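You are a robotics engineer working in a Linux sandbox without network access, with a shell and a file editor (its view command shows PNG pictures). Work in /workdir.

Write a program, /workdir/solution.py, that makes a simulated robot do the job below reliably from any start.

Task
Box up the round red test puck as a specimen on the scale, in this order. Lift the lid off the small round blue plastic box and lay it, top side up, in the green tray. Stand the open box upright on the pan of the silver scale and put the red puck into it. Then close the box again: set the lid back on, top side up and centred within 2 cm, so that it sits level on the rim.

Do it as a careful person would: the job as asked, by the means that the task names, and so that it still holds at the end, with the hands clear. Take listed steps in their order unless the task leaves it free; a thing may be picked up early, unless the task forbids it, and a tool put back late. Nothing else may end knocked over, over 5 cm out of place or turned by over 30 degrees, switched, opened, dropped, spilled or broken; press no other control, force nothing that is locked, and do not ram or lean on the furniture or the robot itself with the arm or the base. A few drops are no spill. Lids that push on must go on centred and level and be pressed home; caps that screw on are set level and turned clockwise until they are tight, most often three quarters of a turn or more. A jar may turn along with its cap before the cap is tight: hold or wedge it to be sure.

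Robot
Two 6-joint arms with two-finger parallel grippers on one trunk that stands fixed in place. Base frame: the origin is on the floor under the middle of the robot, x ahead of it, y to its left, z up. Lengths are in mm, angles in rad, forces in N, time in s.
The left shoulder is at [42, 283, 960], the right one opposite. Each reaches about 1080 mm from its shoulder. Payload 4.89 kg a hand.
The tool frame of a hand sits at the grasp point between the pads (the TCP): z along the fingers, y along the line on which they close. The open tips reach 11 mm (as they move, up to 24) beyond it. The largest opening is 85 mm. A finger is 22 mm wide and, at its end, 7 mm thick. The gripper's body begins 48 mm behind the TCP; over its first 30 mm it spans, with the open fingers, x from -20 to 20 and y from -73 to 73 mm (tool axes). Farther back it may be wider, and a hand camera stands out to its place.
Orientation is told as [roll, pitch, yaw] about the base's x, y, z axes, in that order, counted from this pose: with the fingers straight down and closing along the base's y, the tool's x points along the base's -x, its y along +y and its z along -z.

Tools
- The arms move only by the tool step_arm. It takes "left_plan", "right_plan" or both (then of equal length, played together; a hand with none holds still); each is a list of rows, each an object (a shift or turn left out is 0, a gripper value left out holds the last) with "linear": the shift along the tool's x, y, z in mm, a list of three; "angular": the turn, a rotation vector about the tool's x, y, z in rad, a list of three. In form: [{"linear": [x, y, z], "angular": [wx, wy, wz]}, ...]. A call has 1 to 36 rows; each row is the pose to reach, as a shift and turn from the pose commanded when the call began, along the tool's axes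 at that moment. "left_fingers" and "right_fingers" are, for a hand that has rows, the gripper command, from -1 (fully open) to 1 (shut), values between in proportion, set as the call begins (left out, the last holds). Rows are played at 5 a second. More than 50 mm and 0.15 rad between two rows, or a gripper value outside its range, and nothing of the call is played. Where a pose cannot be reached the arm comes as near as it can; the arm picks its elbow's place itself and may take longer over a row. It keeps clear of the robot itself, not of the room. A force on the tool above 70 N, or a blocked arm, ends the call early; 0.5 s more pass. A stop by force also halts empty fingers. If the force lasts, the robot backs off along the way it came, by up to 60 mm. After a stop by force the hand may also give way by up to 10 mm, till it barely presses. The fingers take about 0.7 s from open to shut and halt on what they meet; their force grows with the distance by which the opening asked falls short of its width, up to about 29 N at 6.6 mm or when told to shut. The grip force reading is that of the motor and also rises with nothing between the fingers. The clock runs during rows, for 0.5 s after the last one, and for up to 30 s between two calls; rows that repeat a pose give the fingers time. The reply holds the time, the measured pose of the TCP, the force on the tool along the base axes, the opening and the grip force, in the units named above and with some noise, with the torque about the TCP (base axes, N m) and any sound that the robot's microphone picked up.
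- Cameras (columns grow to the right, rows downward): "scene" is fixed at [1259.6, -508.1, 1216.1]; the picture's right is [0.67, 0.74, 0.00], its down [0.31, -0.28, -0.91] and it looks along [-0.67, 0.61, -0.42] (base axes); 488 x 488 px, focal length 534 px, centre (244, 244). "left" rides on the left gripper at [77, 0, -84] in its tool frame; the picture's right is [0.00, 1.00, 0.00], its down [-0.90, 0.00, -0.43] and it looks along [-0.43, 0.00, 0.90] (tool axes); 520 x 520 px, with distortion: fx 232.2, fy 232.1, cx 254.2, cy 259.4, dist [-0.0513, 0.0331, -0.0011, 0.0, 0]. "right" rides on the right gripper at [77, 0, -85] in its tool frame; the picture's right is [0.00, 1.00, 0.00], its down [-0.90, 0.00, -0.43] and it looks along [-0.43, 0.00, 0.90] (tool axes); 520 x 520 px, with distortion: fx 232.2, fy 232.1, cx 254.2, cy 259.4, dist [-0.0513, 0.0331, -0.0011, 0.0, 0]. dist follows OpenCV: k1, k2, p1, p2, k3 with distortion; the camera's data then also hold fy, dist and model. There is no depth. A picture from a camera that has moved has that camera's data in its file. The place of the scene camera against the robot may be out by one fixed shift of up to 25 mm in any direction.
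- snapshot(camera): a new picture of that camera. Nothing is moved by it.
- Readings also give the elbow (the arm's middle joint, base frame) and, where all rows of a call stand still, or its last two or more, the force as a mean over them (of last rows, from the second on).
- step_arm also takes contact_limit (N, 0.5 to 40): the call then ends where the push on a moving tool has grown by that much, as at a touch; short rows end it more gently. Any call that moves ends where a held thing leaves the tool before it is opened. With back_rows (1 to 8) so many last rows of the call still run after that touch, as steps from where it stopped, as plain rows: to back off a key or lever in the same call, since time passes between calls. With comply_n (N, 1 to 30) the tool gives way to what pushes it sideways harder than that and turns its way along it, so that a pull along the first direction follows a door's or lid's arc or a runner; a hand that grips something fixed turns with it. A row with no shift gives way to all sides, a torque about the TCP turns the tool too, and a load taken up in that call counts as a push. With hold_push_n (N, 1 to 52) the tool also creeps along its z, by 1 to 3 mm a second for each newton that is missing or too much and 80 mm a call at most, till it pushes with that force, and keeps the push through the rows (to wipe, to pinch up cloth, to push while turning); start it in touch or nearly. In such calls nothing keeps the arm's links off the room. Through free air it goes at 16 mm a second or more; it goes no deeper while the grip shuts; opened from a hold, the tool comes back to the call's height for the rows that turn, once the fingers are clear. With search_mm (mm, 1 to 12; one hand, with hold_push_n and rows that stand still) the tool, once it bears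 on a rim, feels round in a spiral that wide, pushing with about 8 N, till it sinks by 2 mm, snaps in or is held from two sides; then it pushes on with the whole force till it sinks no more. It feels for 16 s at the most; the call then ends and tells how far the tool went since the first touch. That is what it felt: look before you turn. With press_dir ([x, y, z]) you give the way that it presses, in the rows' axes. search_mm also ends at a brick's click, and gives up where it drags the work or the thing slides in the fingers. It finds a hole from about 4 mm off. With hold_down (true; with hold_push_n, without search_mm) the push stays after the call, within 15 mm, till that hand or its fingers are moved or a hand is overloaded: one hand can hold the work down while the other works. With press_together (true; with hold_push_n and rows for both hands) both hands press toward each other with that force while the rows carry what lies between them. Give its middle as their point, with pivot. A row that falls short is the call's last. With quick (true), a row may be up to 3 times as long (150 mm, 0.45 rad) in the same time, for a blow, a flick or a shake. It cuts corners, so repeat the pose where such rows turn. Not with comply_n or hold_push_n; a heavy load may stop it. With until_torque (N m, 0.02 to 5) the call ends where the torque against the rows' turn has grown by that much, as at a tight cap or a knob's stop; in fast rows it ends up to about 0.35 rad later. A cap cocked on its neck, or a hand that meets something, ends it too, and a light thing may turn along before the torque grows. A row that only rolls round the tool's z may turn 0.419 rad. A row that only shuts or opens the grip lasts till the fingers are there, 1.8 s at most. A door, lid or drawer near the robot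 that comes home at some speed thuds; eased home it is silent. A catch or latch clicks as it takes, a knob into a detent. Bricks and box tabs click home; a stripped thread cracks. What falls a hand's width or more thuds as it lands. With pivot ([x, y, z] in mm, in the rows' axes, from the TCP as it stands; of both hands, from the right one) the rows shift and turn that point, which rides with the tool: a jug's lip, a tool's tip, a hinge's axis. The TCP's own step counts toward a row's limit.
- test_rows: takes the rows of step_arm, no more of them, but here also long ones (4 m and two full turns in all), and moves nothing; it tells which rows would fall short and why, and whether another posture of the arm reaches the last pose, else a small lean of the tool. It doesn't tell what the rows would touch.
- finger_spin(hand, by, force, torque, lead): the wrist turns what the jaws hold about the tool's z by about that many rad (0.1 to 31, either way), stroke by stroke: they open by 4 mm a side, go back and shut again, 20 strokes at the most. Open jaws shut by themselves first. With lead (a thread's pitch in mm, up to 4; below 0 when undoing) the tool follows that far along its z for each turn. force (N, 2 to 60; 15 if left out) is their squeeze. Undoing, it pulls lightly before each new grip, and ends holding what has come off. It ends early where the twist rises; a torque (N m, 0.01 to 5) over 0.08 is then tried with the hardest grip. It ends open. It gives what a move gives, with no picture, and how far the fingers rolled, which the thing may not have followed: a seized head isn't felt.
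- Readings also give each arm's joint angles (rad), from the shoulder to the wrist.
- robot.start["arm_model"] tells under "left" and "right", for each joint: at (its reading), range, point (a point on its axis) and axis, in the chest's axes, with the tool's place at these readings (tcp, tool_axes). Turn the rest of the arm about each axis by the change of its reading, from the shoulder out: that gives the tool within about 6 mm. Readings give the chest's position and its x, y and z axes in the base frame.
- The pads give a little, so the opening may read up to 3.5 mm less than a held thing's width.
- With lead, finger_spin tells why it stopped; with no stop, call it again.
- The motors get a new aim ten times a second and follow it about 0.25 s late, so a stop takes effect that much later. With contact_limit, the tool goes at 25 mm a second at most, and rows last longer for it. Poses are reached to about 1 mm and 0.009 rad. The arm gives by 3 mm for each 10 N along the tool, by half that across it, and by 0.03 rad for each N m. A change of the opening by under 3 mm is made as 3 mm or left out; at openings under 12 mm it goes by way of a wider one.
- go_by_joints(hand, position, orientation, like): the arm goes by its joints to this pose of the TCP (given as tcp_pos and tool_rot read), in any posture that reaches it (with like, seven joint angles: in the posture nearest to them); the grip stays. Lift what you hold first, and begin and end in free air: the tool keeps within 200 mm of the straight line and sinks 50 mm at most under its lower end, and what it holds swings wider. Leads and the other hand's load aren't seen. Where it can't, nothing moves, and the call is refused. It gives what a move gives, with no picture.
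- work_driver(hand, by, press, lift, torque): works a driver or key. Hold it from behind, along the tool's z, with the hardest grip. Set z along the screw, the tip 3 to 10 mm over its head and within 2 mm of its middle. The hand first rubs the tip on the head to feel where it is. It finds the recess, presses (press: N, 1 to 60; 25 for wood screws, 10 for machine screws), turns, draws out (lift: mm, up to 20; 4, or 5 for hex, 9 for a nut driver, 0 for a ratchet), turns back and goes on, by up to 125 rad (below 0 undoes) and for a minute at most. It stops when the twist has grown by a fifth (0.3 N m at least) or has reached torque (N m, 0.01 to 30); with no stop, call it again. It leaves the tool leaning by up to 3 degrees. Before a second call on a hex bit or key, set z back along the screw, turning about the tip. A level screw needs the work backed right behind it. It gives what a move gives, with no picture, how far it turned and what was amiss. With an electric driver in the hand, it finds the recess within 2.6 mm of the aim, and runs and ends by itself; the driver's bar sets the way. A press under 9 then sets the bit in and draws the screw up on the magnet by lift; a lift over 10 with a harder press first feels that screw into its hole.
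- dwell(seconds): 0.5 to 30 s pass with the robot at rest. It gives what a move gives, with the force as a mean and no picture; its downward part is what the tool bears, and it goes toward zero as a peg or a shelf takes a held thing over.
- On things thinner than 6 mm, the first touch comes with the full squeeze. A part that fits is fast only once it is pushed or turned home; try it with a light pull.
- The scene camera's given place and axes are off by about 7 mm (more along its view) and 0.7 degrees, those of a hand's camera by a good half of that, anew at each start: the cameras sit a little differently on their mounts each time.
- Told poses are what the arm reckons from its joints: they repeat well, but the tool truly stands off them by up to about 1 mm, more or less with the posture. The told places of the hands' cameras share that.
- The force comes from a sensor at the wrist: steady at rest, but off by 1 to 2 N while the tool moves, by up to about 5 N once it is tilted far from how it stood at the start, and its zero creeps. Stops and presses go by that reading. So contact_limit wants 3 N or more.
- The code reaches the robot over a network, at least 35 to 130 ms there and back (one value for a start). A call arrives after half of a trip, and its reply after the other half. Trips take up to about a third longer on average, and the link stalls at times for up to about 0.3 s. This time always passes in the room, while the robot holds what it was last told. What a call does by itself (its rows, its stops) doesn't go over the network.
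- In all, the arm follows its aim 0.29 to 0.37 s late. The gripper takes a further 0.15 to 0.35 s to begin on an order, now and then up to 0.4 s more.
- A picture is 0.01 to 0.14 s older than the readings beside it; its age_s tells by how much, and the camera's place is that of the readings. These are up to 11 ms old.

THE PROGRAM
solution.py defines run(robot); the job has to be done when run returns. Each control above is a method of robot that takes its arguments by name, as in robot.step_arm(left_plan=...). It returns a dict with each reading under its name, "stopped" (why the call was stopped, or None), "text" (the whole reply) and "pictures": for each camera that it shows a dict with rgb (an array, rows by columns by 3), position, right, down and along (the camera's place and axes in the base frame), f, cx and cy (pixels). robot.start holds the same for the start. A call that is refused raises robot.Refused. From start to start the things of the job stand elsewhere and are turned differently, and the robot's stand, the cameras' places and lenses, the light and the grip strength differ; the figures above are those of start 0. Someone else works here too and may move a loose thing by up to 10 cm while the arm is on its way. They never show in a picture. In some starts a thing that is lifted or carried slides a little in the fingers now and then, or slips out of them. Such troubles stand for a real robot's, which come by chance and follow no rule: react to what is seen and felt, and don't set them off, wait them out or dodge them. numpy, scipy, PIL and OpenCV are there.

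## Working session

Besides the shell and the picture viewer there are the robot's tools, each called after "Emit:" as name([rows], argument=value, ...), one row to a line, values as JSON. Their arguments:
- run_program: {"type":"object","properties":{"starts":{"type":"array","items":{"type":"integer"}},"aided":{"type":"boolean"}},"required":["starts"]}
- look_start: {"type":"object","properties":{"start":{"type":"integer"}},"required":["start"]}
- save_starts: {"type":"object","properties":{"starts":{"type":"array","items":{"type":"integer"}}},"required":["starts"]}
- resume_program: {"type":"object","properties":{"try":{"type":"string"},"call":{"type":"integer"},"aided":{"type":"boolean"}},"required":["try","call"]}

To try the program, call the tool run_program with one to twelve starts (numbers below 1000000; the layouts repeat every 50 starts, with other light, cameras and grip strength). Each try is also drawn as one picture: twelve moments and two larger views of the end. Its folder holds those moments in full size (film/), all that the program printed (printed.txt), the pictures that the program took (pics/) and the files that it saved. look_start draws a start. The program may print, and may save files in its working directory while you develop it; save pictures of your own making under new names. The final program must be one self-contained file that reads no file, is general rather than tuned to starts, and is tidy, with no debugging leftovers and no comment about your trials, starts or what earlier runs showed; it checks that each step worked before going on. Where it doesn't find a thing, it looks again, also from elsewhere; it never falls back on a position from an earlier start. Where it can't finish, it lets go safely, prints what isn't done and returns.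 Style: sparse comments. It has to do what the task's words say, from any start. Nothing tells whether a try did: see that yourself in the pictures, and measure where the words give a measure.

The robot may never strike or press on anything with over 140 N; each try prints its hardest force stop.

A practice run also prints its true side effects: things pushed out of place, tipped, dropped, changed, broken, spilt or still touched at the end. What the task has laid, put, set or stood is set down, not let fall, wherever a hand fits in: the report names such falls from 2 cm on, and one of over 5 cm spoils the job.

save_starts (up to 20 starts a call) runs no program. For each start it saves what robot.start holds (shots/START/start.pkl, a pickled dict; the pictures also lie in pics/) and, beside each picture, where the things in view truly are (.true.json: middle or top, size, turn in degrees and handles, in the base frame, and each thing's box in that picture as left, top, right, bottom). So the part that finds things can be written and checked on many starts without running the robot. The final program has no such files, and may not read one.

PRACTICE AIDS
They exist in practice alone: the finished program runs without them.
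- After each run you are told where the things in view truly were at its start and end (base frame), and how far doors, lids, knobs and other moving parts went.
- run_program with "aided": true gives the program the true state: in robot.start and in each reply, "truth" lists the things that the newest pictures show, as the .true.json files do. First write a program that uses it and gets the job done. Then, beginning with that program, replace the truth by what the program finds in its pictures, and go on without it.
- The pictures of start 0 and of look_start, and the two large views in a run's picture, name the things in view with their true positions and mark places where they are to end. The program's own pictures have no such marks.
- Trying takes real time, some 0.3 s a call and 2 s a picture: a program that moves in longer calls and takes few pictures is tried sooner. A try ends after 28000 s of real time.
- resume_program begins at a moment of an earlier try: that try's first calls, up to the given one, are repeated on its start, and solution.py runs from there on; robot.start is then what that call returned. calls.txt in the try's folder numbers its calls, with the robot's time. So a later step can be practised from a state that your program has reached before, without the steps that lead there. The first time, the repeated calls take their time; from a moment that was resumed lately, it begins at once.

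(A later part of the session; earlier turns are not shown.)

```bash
            pose = self.where[other]
            beside = points[points[:, 2] < pose.at[2] + other.height + 4]
            if len(beside) and apart(pose.at, stance.at) > 25:
                cost += 0.5 * max(other.radius + 8 - apart(beside, pose.at).min(), 0)
        return cost

    def carry_stance(self, stance, grip):
        """The stance over this one that keeps the load's underside clear of all low things."""
        return stance.moved(max(self.table + CARRY_HEIGHT - stance.tool.to_world(grip.at)[2], 14.0) * UP)

    def yaws(self, arm, point):
        return arm.bearing(point) + np.radians(np.arange(-160, 161, 8))

    def best_grasp(self, arm, shape, site, lean):
        pose = self.where[shape]
        yaws = self.yaws(arm, pose.at)
        if pose.tilt > 0.05:        # the pads must close along its level diameter
            yaws = np.arctan2(pose.axes[1, 2], pose.axes[0, 2]) + np.array([0, np.pi])
        options = []
        for yaw in yaws:
            grasp = grasp_stance(shape, pose, site, yaw, lean)
            if arm.reaches(grasp) and arm.reaches(grasp.moved(CARRY_HEIGHT * UP), 8.0):
                cost = self.crowding(grasp, self.opening(shape, pose.at), shape) + 0.5 * abs(arm.twist(grasp))
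                options.append((cost, grasp))
        return min(options, key=lambda o: o[0], default=None)

    def best_release(self, arm, shape, site, grip, twist):
        point, options = self.aim(site), []
        for yaw in self.yaws(arm, point):
            release = release_stance(grip, point, yaw)
            hover = self.hover(release, grip, site)
            if arm.reaches(release) and arm.reaches(hover, 8.0):
                cost = 0.5 * abs(arm.twist(release) - twist) + 0.3 * abs(arm.twist(release))
                cost += 1.0 * (not arm.reaches(self.peek(hover, site), 6.0))
                if site.marker is not BOX and site is not ON_PAN:
                    cost += self.crowding(release, self.opening(shape, point), shape)
                options.append((cost, release))
        return min(options, key=lambda o: o[0], default=None)

    def hover(self, release, grip, site):
        return self.carry_stance(release.moved(BOX.height * UP * (site is IN_BOX)), grip)

    @staticmethod
    def peek(hover, site):
        """The stance from which the camera sees the site past the load."""
        return hover.moved(heading(hover.yaw) * (0.0 if site is ON_PAN else 45.0))

    def opening(self, shape, point):
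        in_tray = (np.abs(self.where[TRAY].to_local(point)[:2]) < TRAY_INSIDE).all()
        return min(TRAY_GAP if in_tray else OPEN_GAP, 2 * shape.radius + 22)

    def plan(self, shape, site, arms):
        """The arm and grasp that bring the thing to the site with the least lean and crowding, or None."""
        plans = []
        for arm in arms:
            found = 0
            for lean in leans(shape, site):
                pick = self.best_grasp(arm, shape, site, lean)
                if pick:
                    cost, grasp = pick
                    grip = grasp.tool.relative(self.where[shape])
                    put = (0.0,) if site is ON_TABLE else self.best_release(arm, shape, site, grip, arm.twist(grasp))
                    if put:
                        plans.append((cost + put[0] + 12 * abs(lean) + 3 * (arm is not self.working), arm, grasp))
                        found += 1
                if found == 3 or (found and not lean):
                    break
        return min(plans, key=lambda p: p[0])[1:] if plans else None

    def route(self, shape, site, arms):
        """A direct plan or, where no arm reaches both ends, one that sets the thing down between the arms."""
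        for stop in (site, ON_TABLE):
            plan = self.plan(shape, stop, arms)
            if plan:
                return (*plan, stop)
        raise Trouble(f"the {shape.name} is out of reach")

    def bare_spot(self, views, wish, arms, shape):
        """The place nearest the wish that these arms reach and that is seen to be bare table."""
        ticks = np.arange(-400, 401, 20)
        spots = block(ticks, ticks, (0,)) + [wish[0], wish[1], self.table]
        disc = np.vstack([ring(r, 0, 16) for r in (10, 30, 48, BARE_SPOT.radius)])
        bare = np.zeros((len(spots), len(disc)), bool)
        for view in views:
            bare |= view.read(view.tabletop, spots[:, None] + disc) > 0.55
        spots = spots[bare.mean(axis=1) > 0.95]
        for other in {LID, BOX, PUCK, TRAY, SCALE} - {shape}:
            spots = spots[apart(spots, self.where[other].at) > other.radius + 85]
        for spot in spots[np.argsort(apart(spots, wish))]:
            if all(arm.reaches(Stance(spot + 110 * UP, arm.bearing(spot))) for arm in arms):
                return Pose(spot)
        return None

    # -- handling

    def pick(self, arm, shape, site, grasp):
        slope = grasp_stance(shape, self.where[shape], site, grasp.yaw, 0.0).lean
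        yaw, lean = grasp.yaw, grasp.lean - slope
        above = grasp.moved(CARRY_HEIGHT * UP)
        if abs(arm.twist(grasp) - arm.twist(arm.stance)) > 0.7:      # turn while still high up
            arm.go(arm.drawn_in(above.at_height(arm.tool.at[2])))
        arm.go(above)
        expected = self.where[shape]
        pose = self.seen_in(self.look(arm), shape, expected.at)
        if pose is None:
            raise Trouble(f"the {shape.name} isn't where it was")
        self.where[shape] = pose
        if np.linalg.norm(pose.at - expected.at) > 15 or abs(pose.tilt - expected.tilt) > 0.15:
            raise Trouble(f"the {shape.name} has moved")
        grasp = grasp_stance(shape, pose, site, yaw, lean)
        if self.opening(shape, pose.at) < OPEN_GAP:
            arm.set_gap(self.opening(shape, pose.at))
        arm.go(grasp.at_height(self.table + TRAY.height + 32) if grasp.at[2] < self.table + 60 else grasp.moved(14 * UP))
        if arm.feel(grasp) and arm.tool.at[2] > grasp.at[2] + 2:
            raise Trouble(f"the fingers met something on the way to the {shape.name}")
        seen = fit(self.look(arm), shape, pose)
        if seen.score < 0.45 or apart(seen.at, pose.at) > 5:
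            raise Trouble(f"the {shape.name} isn't between the fingers")
        arm.set_gap(0)
        if not arm.holds(shape):
            raise Trouble(f"the fingers didn't get the {shape.name}")
        arm.load, arm.grip = shape, arm.tool.relative(seen)
        arm.grip.at[1] = 0
        arm.go(self.carry_stance(arm.stance, arm.grip), 12.0)
        self.look(arm)

    def sight(self, view, site, arm):
        """The pose of a site's marker in a view that the load partly blocks, or None."""
        marker, last = site.marker, self.where[site.marker]
        if site is ON_TABLE:
            return self.bare_spot([view], last.at, self.spot_arms, arm.load)
        if site is ON_PAN:
            return last if scale_stands(view, last) else self.seen_in(view, SCALE, last.at)
        pose = fit(view, marker, last, least=0.4)
        return pose if pose.score > 0.7 else self.seen_in(view, marker, last.at)

    def line_up(self, arm, site):
        """Carry the load over the site as it is now seen; returns the stance that puts it down there."""
        shape = arm.load
        for _ in range(5):
            put = self.best_release(arm, shape, site, arm.grip, arm.twist(arm.stance))
            if put is None:
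                raise Trouble(f"this grip doesn't get the {shape.name} {site.name}")
            release, expected = put[1], self.where[site.marker]
            arm.go(arm.drawn_in(self.peek(self.hover(release, arm.grip, site), site)))
            pose = self.sight(self.look(arm), site, arm)
            if pose is None:
                high = self.overlook(arm, expected.at)
                pose = self.sight(high, site, arm) if site is ON_TABLE else self.seen_in(high, site.marker, expected.at)
                if pose is None:
                    raise Trouble(f"the {site.marker.name} isn't where it was")
                self.where[site.marker] = pose
                continue
            self.where[site.marker] = pose
            if site.marker is BOX and not self.placed(BOX, ON_PAN):
                raise Trouble("the box has left the pan")
            if apart(pose.at, expected.at) > 25 or abs(wrapped(2 * (pose.yaw - expected.yaw))) > 0.2 and site is IN_TRAY:
                continue
            if site is not ON_PAN:
                arm.go(self.hover(release_stance(arm.grip, self.aim(site), release.yaw), arm.grip, site))
                view = self.look(arm)
                if site is not ON_TABLE:
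                    again = fit(view, site.marker, pose, least=0.2)
                    if again.score < 0.4 or apart(again.at, pose.at) > 5:
                        continue
            return release_stance(arm.grip, self.aim(site), release.yaw)
        raise Trouble(f"can't line the {shape.name} up {site.name}")

    def put(self, arm, site):
        shape, release = arm.load, self.line_up(arm, site)
        arm.go(self.hover(release, arm.grip, site), 10.0)
        if site is IN_BOX:      # down till the fingertips are on the rim
            lowest = release.tool.to_world(hand_parts(arm.gap)[0])[:, 2].min()
            release = release.moved(max(self.where[BOX].at[2] + BOX.height - lowest, 0.0) * UP)
        touched = arm.feel(release.moved(4 * UP)) or arm.feel(release.moved(-5 * UP), 1.5)
        if not touched or arm.tool.at[2] > release.at[2] + 4:
            raise Trouble(f"the {shape.name} didn't come down {site.name} as it should")
        self.let_go(arm)
        self.where[shape] = Pose(self.aim(site))

    def let_go(self, arm):
        shape, arm.load = arm.load, None
        self.where[shape] = arm.tool.carrying(arm.grip)
        arm.set_gap(self.opening(shape, self.where[shape].at))
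        arm.go(arm.drawn_in(arm.stance.moved(45 * UP)), 12.0)
        if arm.gap < OPEN_GAP - 2:
            arm.set_gap(OPEN_GAP)

    def set_aside(self, arm, wish, arms):
        self.spot_arms = arms
        spot = self.bare_spot(self.views, wish, arms, arm.load)
        if spot is None:
            raise Trouble("no free spot on the table")
        self.where[BARE_SPOT] = spot
        self.put(arm, ON_TABLE)

    def placed(self, shape, site):
        pose, marker = self.where[shape], self.where[site.marker]
        level = (marker.at[2] if site.marker is BOX else self.table) + site.rest
        return apart(pose.at, marker.at) < site.tolerance and abs(pose.at[2] - level) < 5 and pose.tilt < 0.1

    def check(self, arm, shape, site):
        """See from above what has become of the thing that was just put down."""
        if site is IN_BOX:
            self.inspect(arm, BOX)
            top = self.where[BOX].to_world(ring(15, FLOOR + PUCK.height))
            view = self.views[-1]
            self.puck_inside = view.read(view.masks["red"], top).mean() > 0.7
            if not self.puck_inside:
                self.inspect(arm, PUCK)
        elif site is ON_BOX:
            self.check_closed(arm)
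        elif site is not ON_TABLE:
            self.inspect(arm, shape)
            marker = self.seen_in(self.views[-1], site.marker, self.where[site.marker].at)
            if marker:
                self.where[site.marker] = marker
            else:
                self.inspect(arm, site.marker)
            self.lid_was_laid |= site is IN_TRAY and self.placed(LID, IN_TRAY)

    def check_closed(self, arm):
        """From a slant both the lid and the wall of the box under it show."""
        point, stance = self.where[BOX].at, arm.stance
        arm.go(arm.drawn_in(Stance(point + 125 * UP - 55 * heading(stance.yaw), stance.yaw, stance.lean)))
        view = self.look(arm)
        lid = self.seen_in(view, LID, point)
        if lid is None:
            self.inspect(arm, LID)
            return
        self.where[LID] = lid
        view.hide(LID.parts, lid)
        box = fit(view, BOX, self.where[BOX], least=0.25)
        if box.score > 0.5:
            self.where[BOX] = box
        elif not self.placed(LID, ON_BOX):
            self.where[BOX] = self.seen_in(view, BOX, point) or self.where[BOX]

    def transfer(self, shape, site):
        if site in (IN_TRAY, ON_PAN):
            self.inspect(self.nearest_arm(site.marker), site.marker)
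        if CLOSED_BOX in self.where:
            self.find_closed_box(self.nearest_arm(CLOSED_BOX))
        arm = self.route(shape, site, self.arms)[0]
        self.inspect(arm, shape)
        if self.placed(shape, site) and site is not IN_BOX:
            return self.check(arm, shape, site)
        choice, grasp, stop = self.route(shape, site, self.arms)
        if choice is not arm:
            arm = choice
            self.inspect(arm, shape)
            _, grasp, stop = self.route(shape, site, [arm])
        self.pick(arm, shape, stop, grasp)
        if stop is ON_TABLE:
            self.set_aside(arm, self.aim(site), self.arms)
        else:
            self.put(arm, stop)
        return self.check(arm, shape, stop)

    def nearest_arm(self, shape):
        return min(self.arms, key=lambda a: apart(a.base, self.where[shape].at) - 150 * (a is self.working))

    def recover(self):
        """Get both hands empty, open and clear; a load is set down, not dropped."""
        for arm in self.arms:
            if arm.load:
                arm.reading = self.robot.dwell(seconds=0.5)
            if arm.load and arm.holds(arm.load):
                try:
                    self.rise(arm, 85.0)
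                    self.set_aside(arm, arm.tool.at, [arm])
                except Trouble:
                    if arm.load and arm.holds(arm.load):
                        arm.feel(arm.stance.at_height(self.table + 15))
                        self.let_go(arm)
            if arm.load:
                self.where[arm.load] = Pose(arm.tool.at * [1, 1, 0] + self.table * UP)
                arm.load = None
            if arm.gap < 45:
                self.rise(arm, 85.0)
            elif arm.gap < TRAY_GAP - 2:
                arm.set_gap(TRAY_GAP)
            self.rise(arm, 85.0)
            if arm.gap < OPEN_GAP - 2:
                arm.set_gap(OPEN_GAP)

    def steps_left(self):
        steps = [(LID, IN_TRAY), (BOX, ON_PAN), (PUCK, IN_BOX), (LID, ON_BOX)]
        if not self.lid_was_laid:
            return steps
        done = [True, self.placed(BOX, ON_PAN), self.puck_inside, self.placed(LID, ON_BOX)]
        covered = apart(self.where[LID].at, self.where[BOX].at) < BOX.radius + LID.radius - 5
        if covered and not all(done[:3]):
            done[0] = done[3] = False
        return [step for step, finished in zip(steps, done) if not finished]

    def work(self):
        self.survey()
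        for _ in range(ROUNDS):
            if not self.steps_left():
                break
            try:
                self.transfer(*self.steps_left()[0])
            except (Trouble, self.robot.Refused) as trouble:
                print(f"Trying again: {trouble}.")
                self.recover()


def run(robot):
    job = Job(robot)
    try:
        job.work()
    except (Trouble, robot.Refused) as trouble:
        print(f"Giving up: {trouble}.")
    try:
        job.recover()
        for arm in job.arms:
            job.park(arm)
    except (Trouble, robot.Refused) as trouble:
        print(f"The hands may not be clear: {trouble}.")
    left = [f"{shape.name} {site.name}" for shape, site in job.steps_left()]
    print("Not done: " + ", ".join(left) + "." if left else "Done: the puck is boxed up on the scale.")
E
cat > src/x_debug.py <<'E'


def _debug():
    import time
    def fmt(p):
        return None if p is None else '%s tilt %.2f s %.2f' % (p.at.round(1), p.tilt, p.score)
    log = open('log.txt', 'w')
    def say(*a): print(*a, file=log, flush=True)
    def wrap(cls, name, show):
        f = getattr(cls, name)
        def g(self, *a, **k):
            r = f(self, *a, **k)
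            show(self, r, *a, **k)
            return r
        setattr(cls, name, g)
    def head(cls, name):
        f = getattr(cls, name)
        def g(self, *a, **k):
            say('>>', name, *[getattr(x, 'name', None) or getattr(x, 'side', '') for x in a])
            try:
                return f(self, *a, **k)
            except Trouble as e:
                say('!! ', name, e)
                raise
        setattr(cls, name, g)
    n = [0]
    def s_play(a, r, poses, **o):
        rd = a.reading; st = a.stance
        say('    %s t%.1f -> %s yaw %.2f lean %.2f err %s gap %.1f F %s %s %s' % (a.side[0], rd['t'], st.at.round(1), st.yaw, st.lean, (st.at - poses[-1].at).round(1), a.gap, rd[a.side + '_wrist_force'], o or '', (r or '')[:110]))
        for k in rd:
            if 'sound' in k or 'hear' in k: say('      SOUND', k, rd[k])
    wrap(Arm, 'play', s_play)
    def s_look(a, r, pic=None):
        n[0] += 1
        say('  look', n[0], a.side, 'mount %s %.2f' % (a.mount.at.round(1), a.mount.score), a.load and ('grip %s lean %.3f s %.2f' % (a.grip.at.round(1), np.arctan2(-a.grip.axes[0, 2], -a.grip.axes[2, 2]), a.grip.score)) or '')
    wrap(Arm, 'look', s_look)
    wrap(Job, 'seen_in', lambda j, r, v, s, *a, **k: say('  seen', s.name, fmt(r)))
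    wrap(Job, 'sight', lambda j, r, v, s, *a, **k: say('  sight', s.name, fmt(r)))
    wrap(Job, 'measure_table', lambda j, r, *a: say('  table', j.table))
    wrap(Job, 'find_closed_box', lambda j, r, *a: say('  table', j.table, fmt(j.where[BOX])))
    wrap(Job, 'check_closed', lambda j, r, *a: say('  closed', fmt(j.where[LID]), fmt(j.where[BOX])))
    wrap(Job, 'route', lambda j, r, *a: say('  route', r[0].side, 'twist %.2f lean %.2f' % (r[0].twist(r[1]), r[1].lean), r[2].name))
    for name in ('transfer', 'pick', 'put', 'check', 'recover', 'search', 'set_aside'):
        head(Job, name)
    f0 = globals()['fit']
    def f1(view, shape, pose, *a, **k):
        import sys
        r = f0(view, shape, pose, *a, **k)
        c = sys._getframe(1).f_code.co_name
        if c in ('pick', 'line_up', 'check_closed', 'sight', 'check'): say('  fit', c, shape.name, fmt(r))
        return r
    globals()['fit'] = f1


_debug()
E
cat > build.sh <<'E'
#!/bin/sh
cd /workdir; cat src/p1_vision.py src/p2_arm.py src/p3_job.py > solution.py
[ "$1" = final ] || cat src/x_debug.py >> solution.py
python3 -m py_compile solution.py
E
chmod +x build.sh; ./build.sh final
cat > t7.py <<'E'
from dev import *
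import solution as S, time
class Rb:
    class Refused(Exception): pass
ims=[]
for s in range(40):
    r=Rb();r.start=start(s);T=truth(s);t0=time.time()
    j=S.Job(r);j.search=lambda sh:None
    j.survey();line=f'{s} table {j.table:.0f} mounts {j.arms[0].mount.score:.2f} {j.arms[1].mount.score:.2f}'
    for sp,n in ((S.CLOSED_BOX,'round tin'),(S.PUCK,'test puck'),(S.TRAY,'parts tray'),(S.SCALE,'parts scale pan')):
        c=[t for t in json.load(open(f'shots/{s}/pics/000_scene.true.json'))['things'] if t['name']==n and (n!='parts tray' or t['centre'][0]<800)][0]
        p=j.where[sp];c=c.get('centre') or c['top']
        line+=f' | {sp.name} '+(f'{np.hypot(*(p.at[:2]-c[:2])):3.0f} {p.score:.2f}' if p else 'NONE')
    print(line,'%.1fs'%(time.time()-t0))
    if s in (1,7,8,14,17,3):
        for v in j.views: ims.append(np.hstack([v.rgb[:,:,::-1].astype(np.uint8)]));ims.append(cv2.cvtColor(np.clip(v.tabletop*200,0,255).astype(np.uint8),cv2.COLOR_GRAY2BGR))
cv2.imwrite('/tmp/a.png',mont(ims,6,320))
E
python3 t7.py
```

```text
0 table 770 mounts 1.00 0.93 | closed box   3 1.20 | puck  14 1.20 | tray   5 1.18 | scale   7 0.97 3.9s
1 table 762 mounts 0.98 0.73 | closed box   5 1.12 | puck   1 1.20 | tray   1 1.01 | scale   4 1.03 3.9s
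2 table 763 mounts 0.93 0.93 | closed box   3 1.20 | puck   5 1.13 | tray   4 1.17 | scale  10 1.01 4.3s
3 table 761 mounts 1.00 1.00 | closed box   0 1.20 | puck   4 1.18 | tray   2 1.13 | scale   3 1.01 4.0s
4 table 760 mounts 0.90 0.78 | closed box  18 1.00 | puck  18 0.64 | tray   3 1.12 | scale   8 1.01 3.4s
5 table 765 mounts 0.70 0.73 | closed box  17 0.83 | puck   4 1.14 | tray   2 1.20 | scale   3 1.02 3.7s
6 table 761 mounts 0.87 0.83 | closed box   1 1.20 | puck   2 1.20 | tray   2 1.04 | scale   3 1.07 3.7s
7 table 758 mounts 0.97 0.87 | closed box   1 1.20 | puck   8 1.06 | tray  12 1.15 | scale   1 1.08 3.8s
8 table 761 mounts 0.82 0.87 | closed box   2 1.20 | puck   3 1.16 | tray   5 1.19 | scale   3 0.94 3.8s
9 table 763 mounts 1.00 0.83 | closed box   1 1.20 | puck   2 1.18 | tray   1 1.07 | scale   7 1.04 3.7s
10 table 759 mounts 1.00 0.87 | closed box   4 0.79 | puck   7 1.07 | tray   3 0.94 | scale   2 1.06 3.9s
11 table 767 mounts 0.85 0.88 | closed box  16 0.84 | puck  18 0.92 | tray  13 1.15 | scale   6 1.11 3.7s
12 table 764 mounts 1.00 1.00 | closed box   2 1.20 | puck   1 1.20 | tray   2 1.06 | scale   8 0.96 3.8s
13 table 754 mounts 0.82 0.97 | closed box   2 1.11 | puck   4 1.17 | tray  10 1.02 | scale   1 1.04 3.3s
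14 table 762 mounts 0.98 0.95 | closed box   2 1.20 | puck   5 1.19 | tray   1 1.20 | scale   4 1.07 3.9s
15 table 760 mounts 0.78 0.87 | closed box   2 1.17 | puck   1 1.20 | tray   3 0.99 | scale   7 1.00 4.3s
16 table 763 mounts 0.78 1.00 | closed box   3 1.12 | puck   6 1.17 | tray   1 1.14 | scale   6 1.04 3.6s
17 table 760 mounts 0.93 1.00 | closed box   3 1.18 | puck   5 1.18 | tray   5 1.19 | scale   6 0.99 3.9s
18 table 764 mounts 0.85 0.80 | closed box   5 1.20 | puck   0 1.16 | tray   5 1.20 | scale   6 1.01 3.7s
19 table 756 mounts 0.98 0.83 | closed box   0 1.20 | puck   7 1.20 | tray   6 1.18 | scale   2 1.07 3.9s
20 table 757 mounts 0.80 0.83 | closed box   1 1.20 | puck   3 1.20 | tray   8 1.07 | scale   4 1.01 4.0s
21 table 757 mounts 0.82 0.80 | closed box   8 0.97 | puck  12 1.12 | tray   6 1.20 | scale   1 1.05 3.8s
22 table 759 mounts 1.00 0.98 | closed box   2 1.16 | puck NONE | tray   6 1.15 | scale   4 1.08 4.1s
23 table 761 mounts 1.00 0.83 | closed box   2 1.20 | puck   3 1.07 | tray  44 0.80 | scale   4 1.04 3.5s
24 table 761 mounts 1.00 0.92 | closed box   3 1.20 | puck   4 1.20 | tray   2 1.18 | scale   2 1.04 3.0s
25 table 769 mounts 0.82 0.82 | closed box  29 1.00 | puck   9 1.19 | tray  46 0.98 | scale   7 0.92 3.5s
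26 table 765 mounts 1.00 0.75 | closed box   3 1.07 | puck   3 1.19 | tray  13 1.14 | scale   1 0.94 3.8s
27 table 759 mounts 0.72 1.00 | closed box   2 1.20 | puck   9 1.18 | tray   9 1.08 | scale   6 1.02 4.0s
28 table 757 mounts 0.93 0.87 | closed box   2 1.20 | puck  15 1.00 | tray   1 1.20 | scale   2 1.11 3.8s
29 table 756 mounts 0.97 0.98 | closed box   3 1.20 | puck   5 1.00 | tray   3 1.18 | scale   3 1.07 3.6s
30 table 764 mounts 0.93 1.00 | closed box   3 1.20 | puck   4 1.14 | tray  12 1.14 | scale  11 0.92 4.1s
31 table 760 mounts 0.98 0.97 | closed box   2 1.20 | puck   3 0.97 | tray  10 1.18 | scale   5 1.04 4.0s
32 table 759 mounts 1.00 0.92 | closed box   5 1.20 | puck   2 1.16 | tray   3 0.96 | scale   1 1.09 4.4s
33 table 760 mounts 0.85 0.67 | closed box   1 0.97 | puck   2 1.17 | tray   7 1.20 | scale   1 1.13 3.6s
34 table 754 mounts 1.00 0.72 | closed box   3 1.00 | puck  15 1.09 | tray   2 1.20 | scale   4 1.09 3.7s
35 table 762 mounts 1.00 1.00 | closed box   1 1.15 | puck   1 1.11 | tray   1 1.20 | scale   3 1.00 3.2s
36 table 762 mounts 0.87 0.85 | closed box   3 0.86 | puck   2 1.17 | tray   1 0.96 | scale   5 1.04 3.1s
37 table 760 mounts 1.00 0.70 | closed box   2 1.15 | puck   4 1.20 | tray   3 1.19 | scale   5 1.05 3.1s
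38 table 764 mounts 0.95 0.82 | closed box   1 1.08 | puck   0 1.18 | tray   0 1.00 | scale   2 1.03 3.6s
39 table 764 mounts 0.65 0.88 | closed box   1 1.20 | puck   1 1.20 | tray   3 0.93 | scale  33 0.98 4.2s
```

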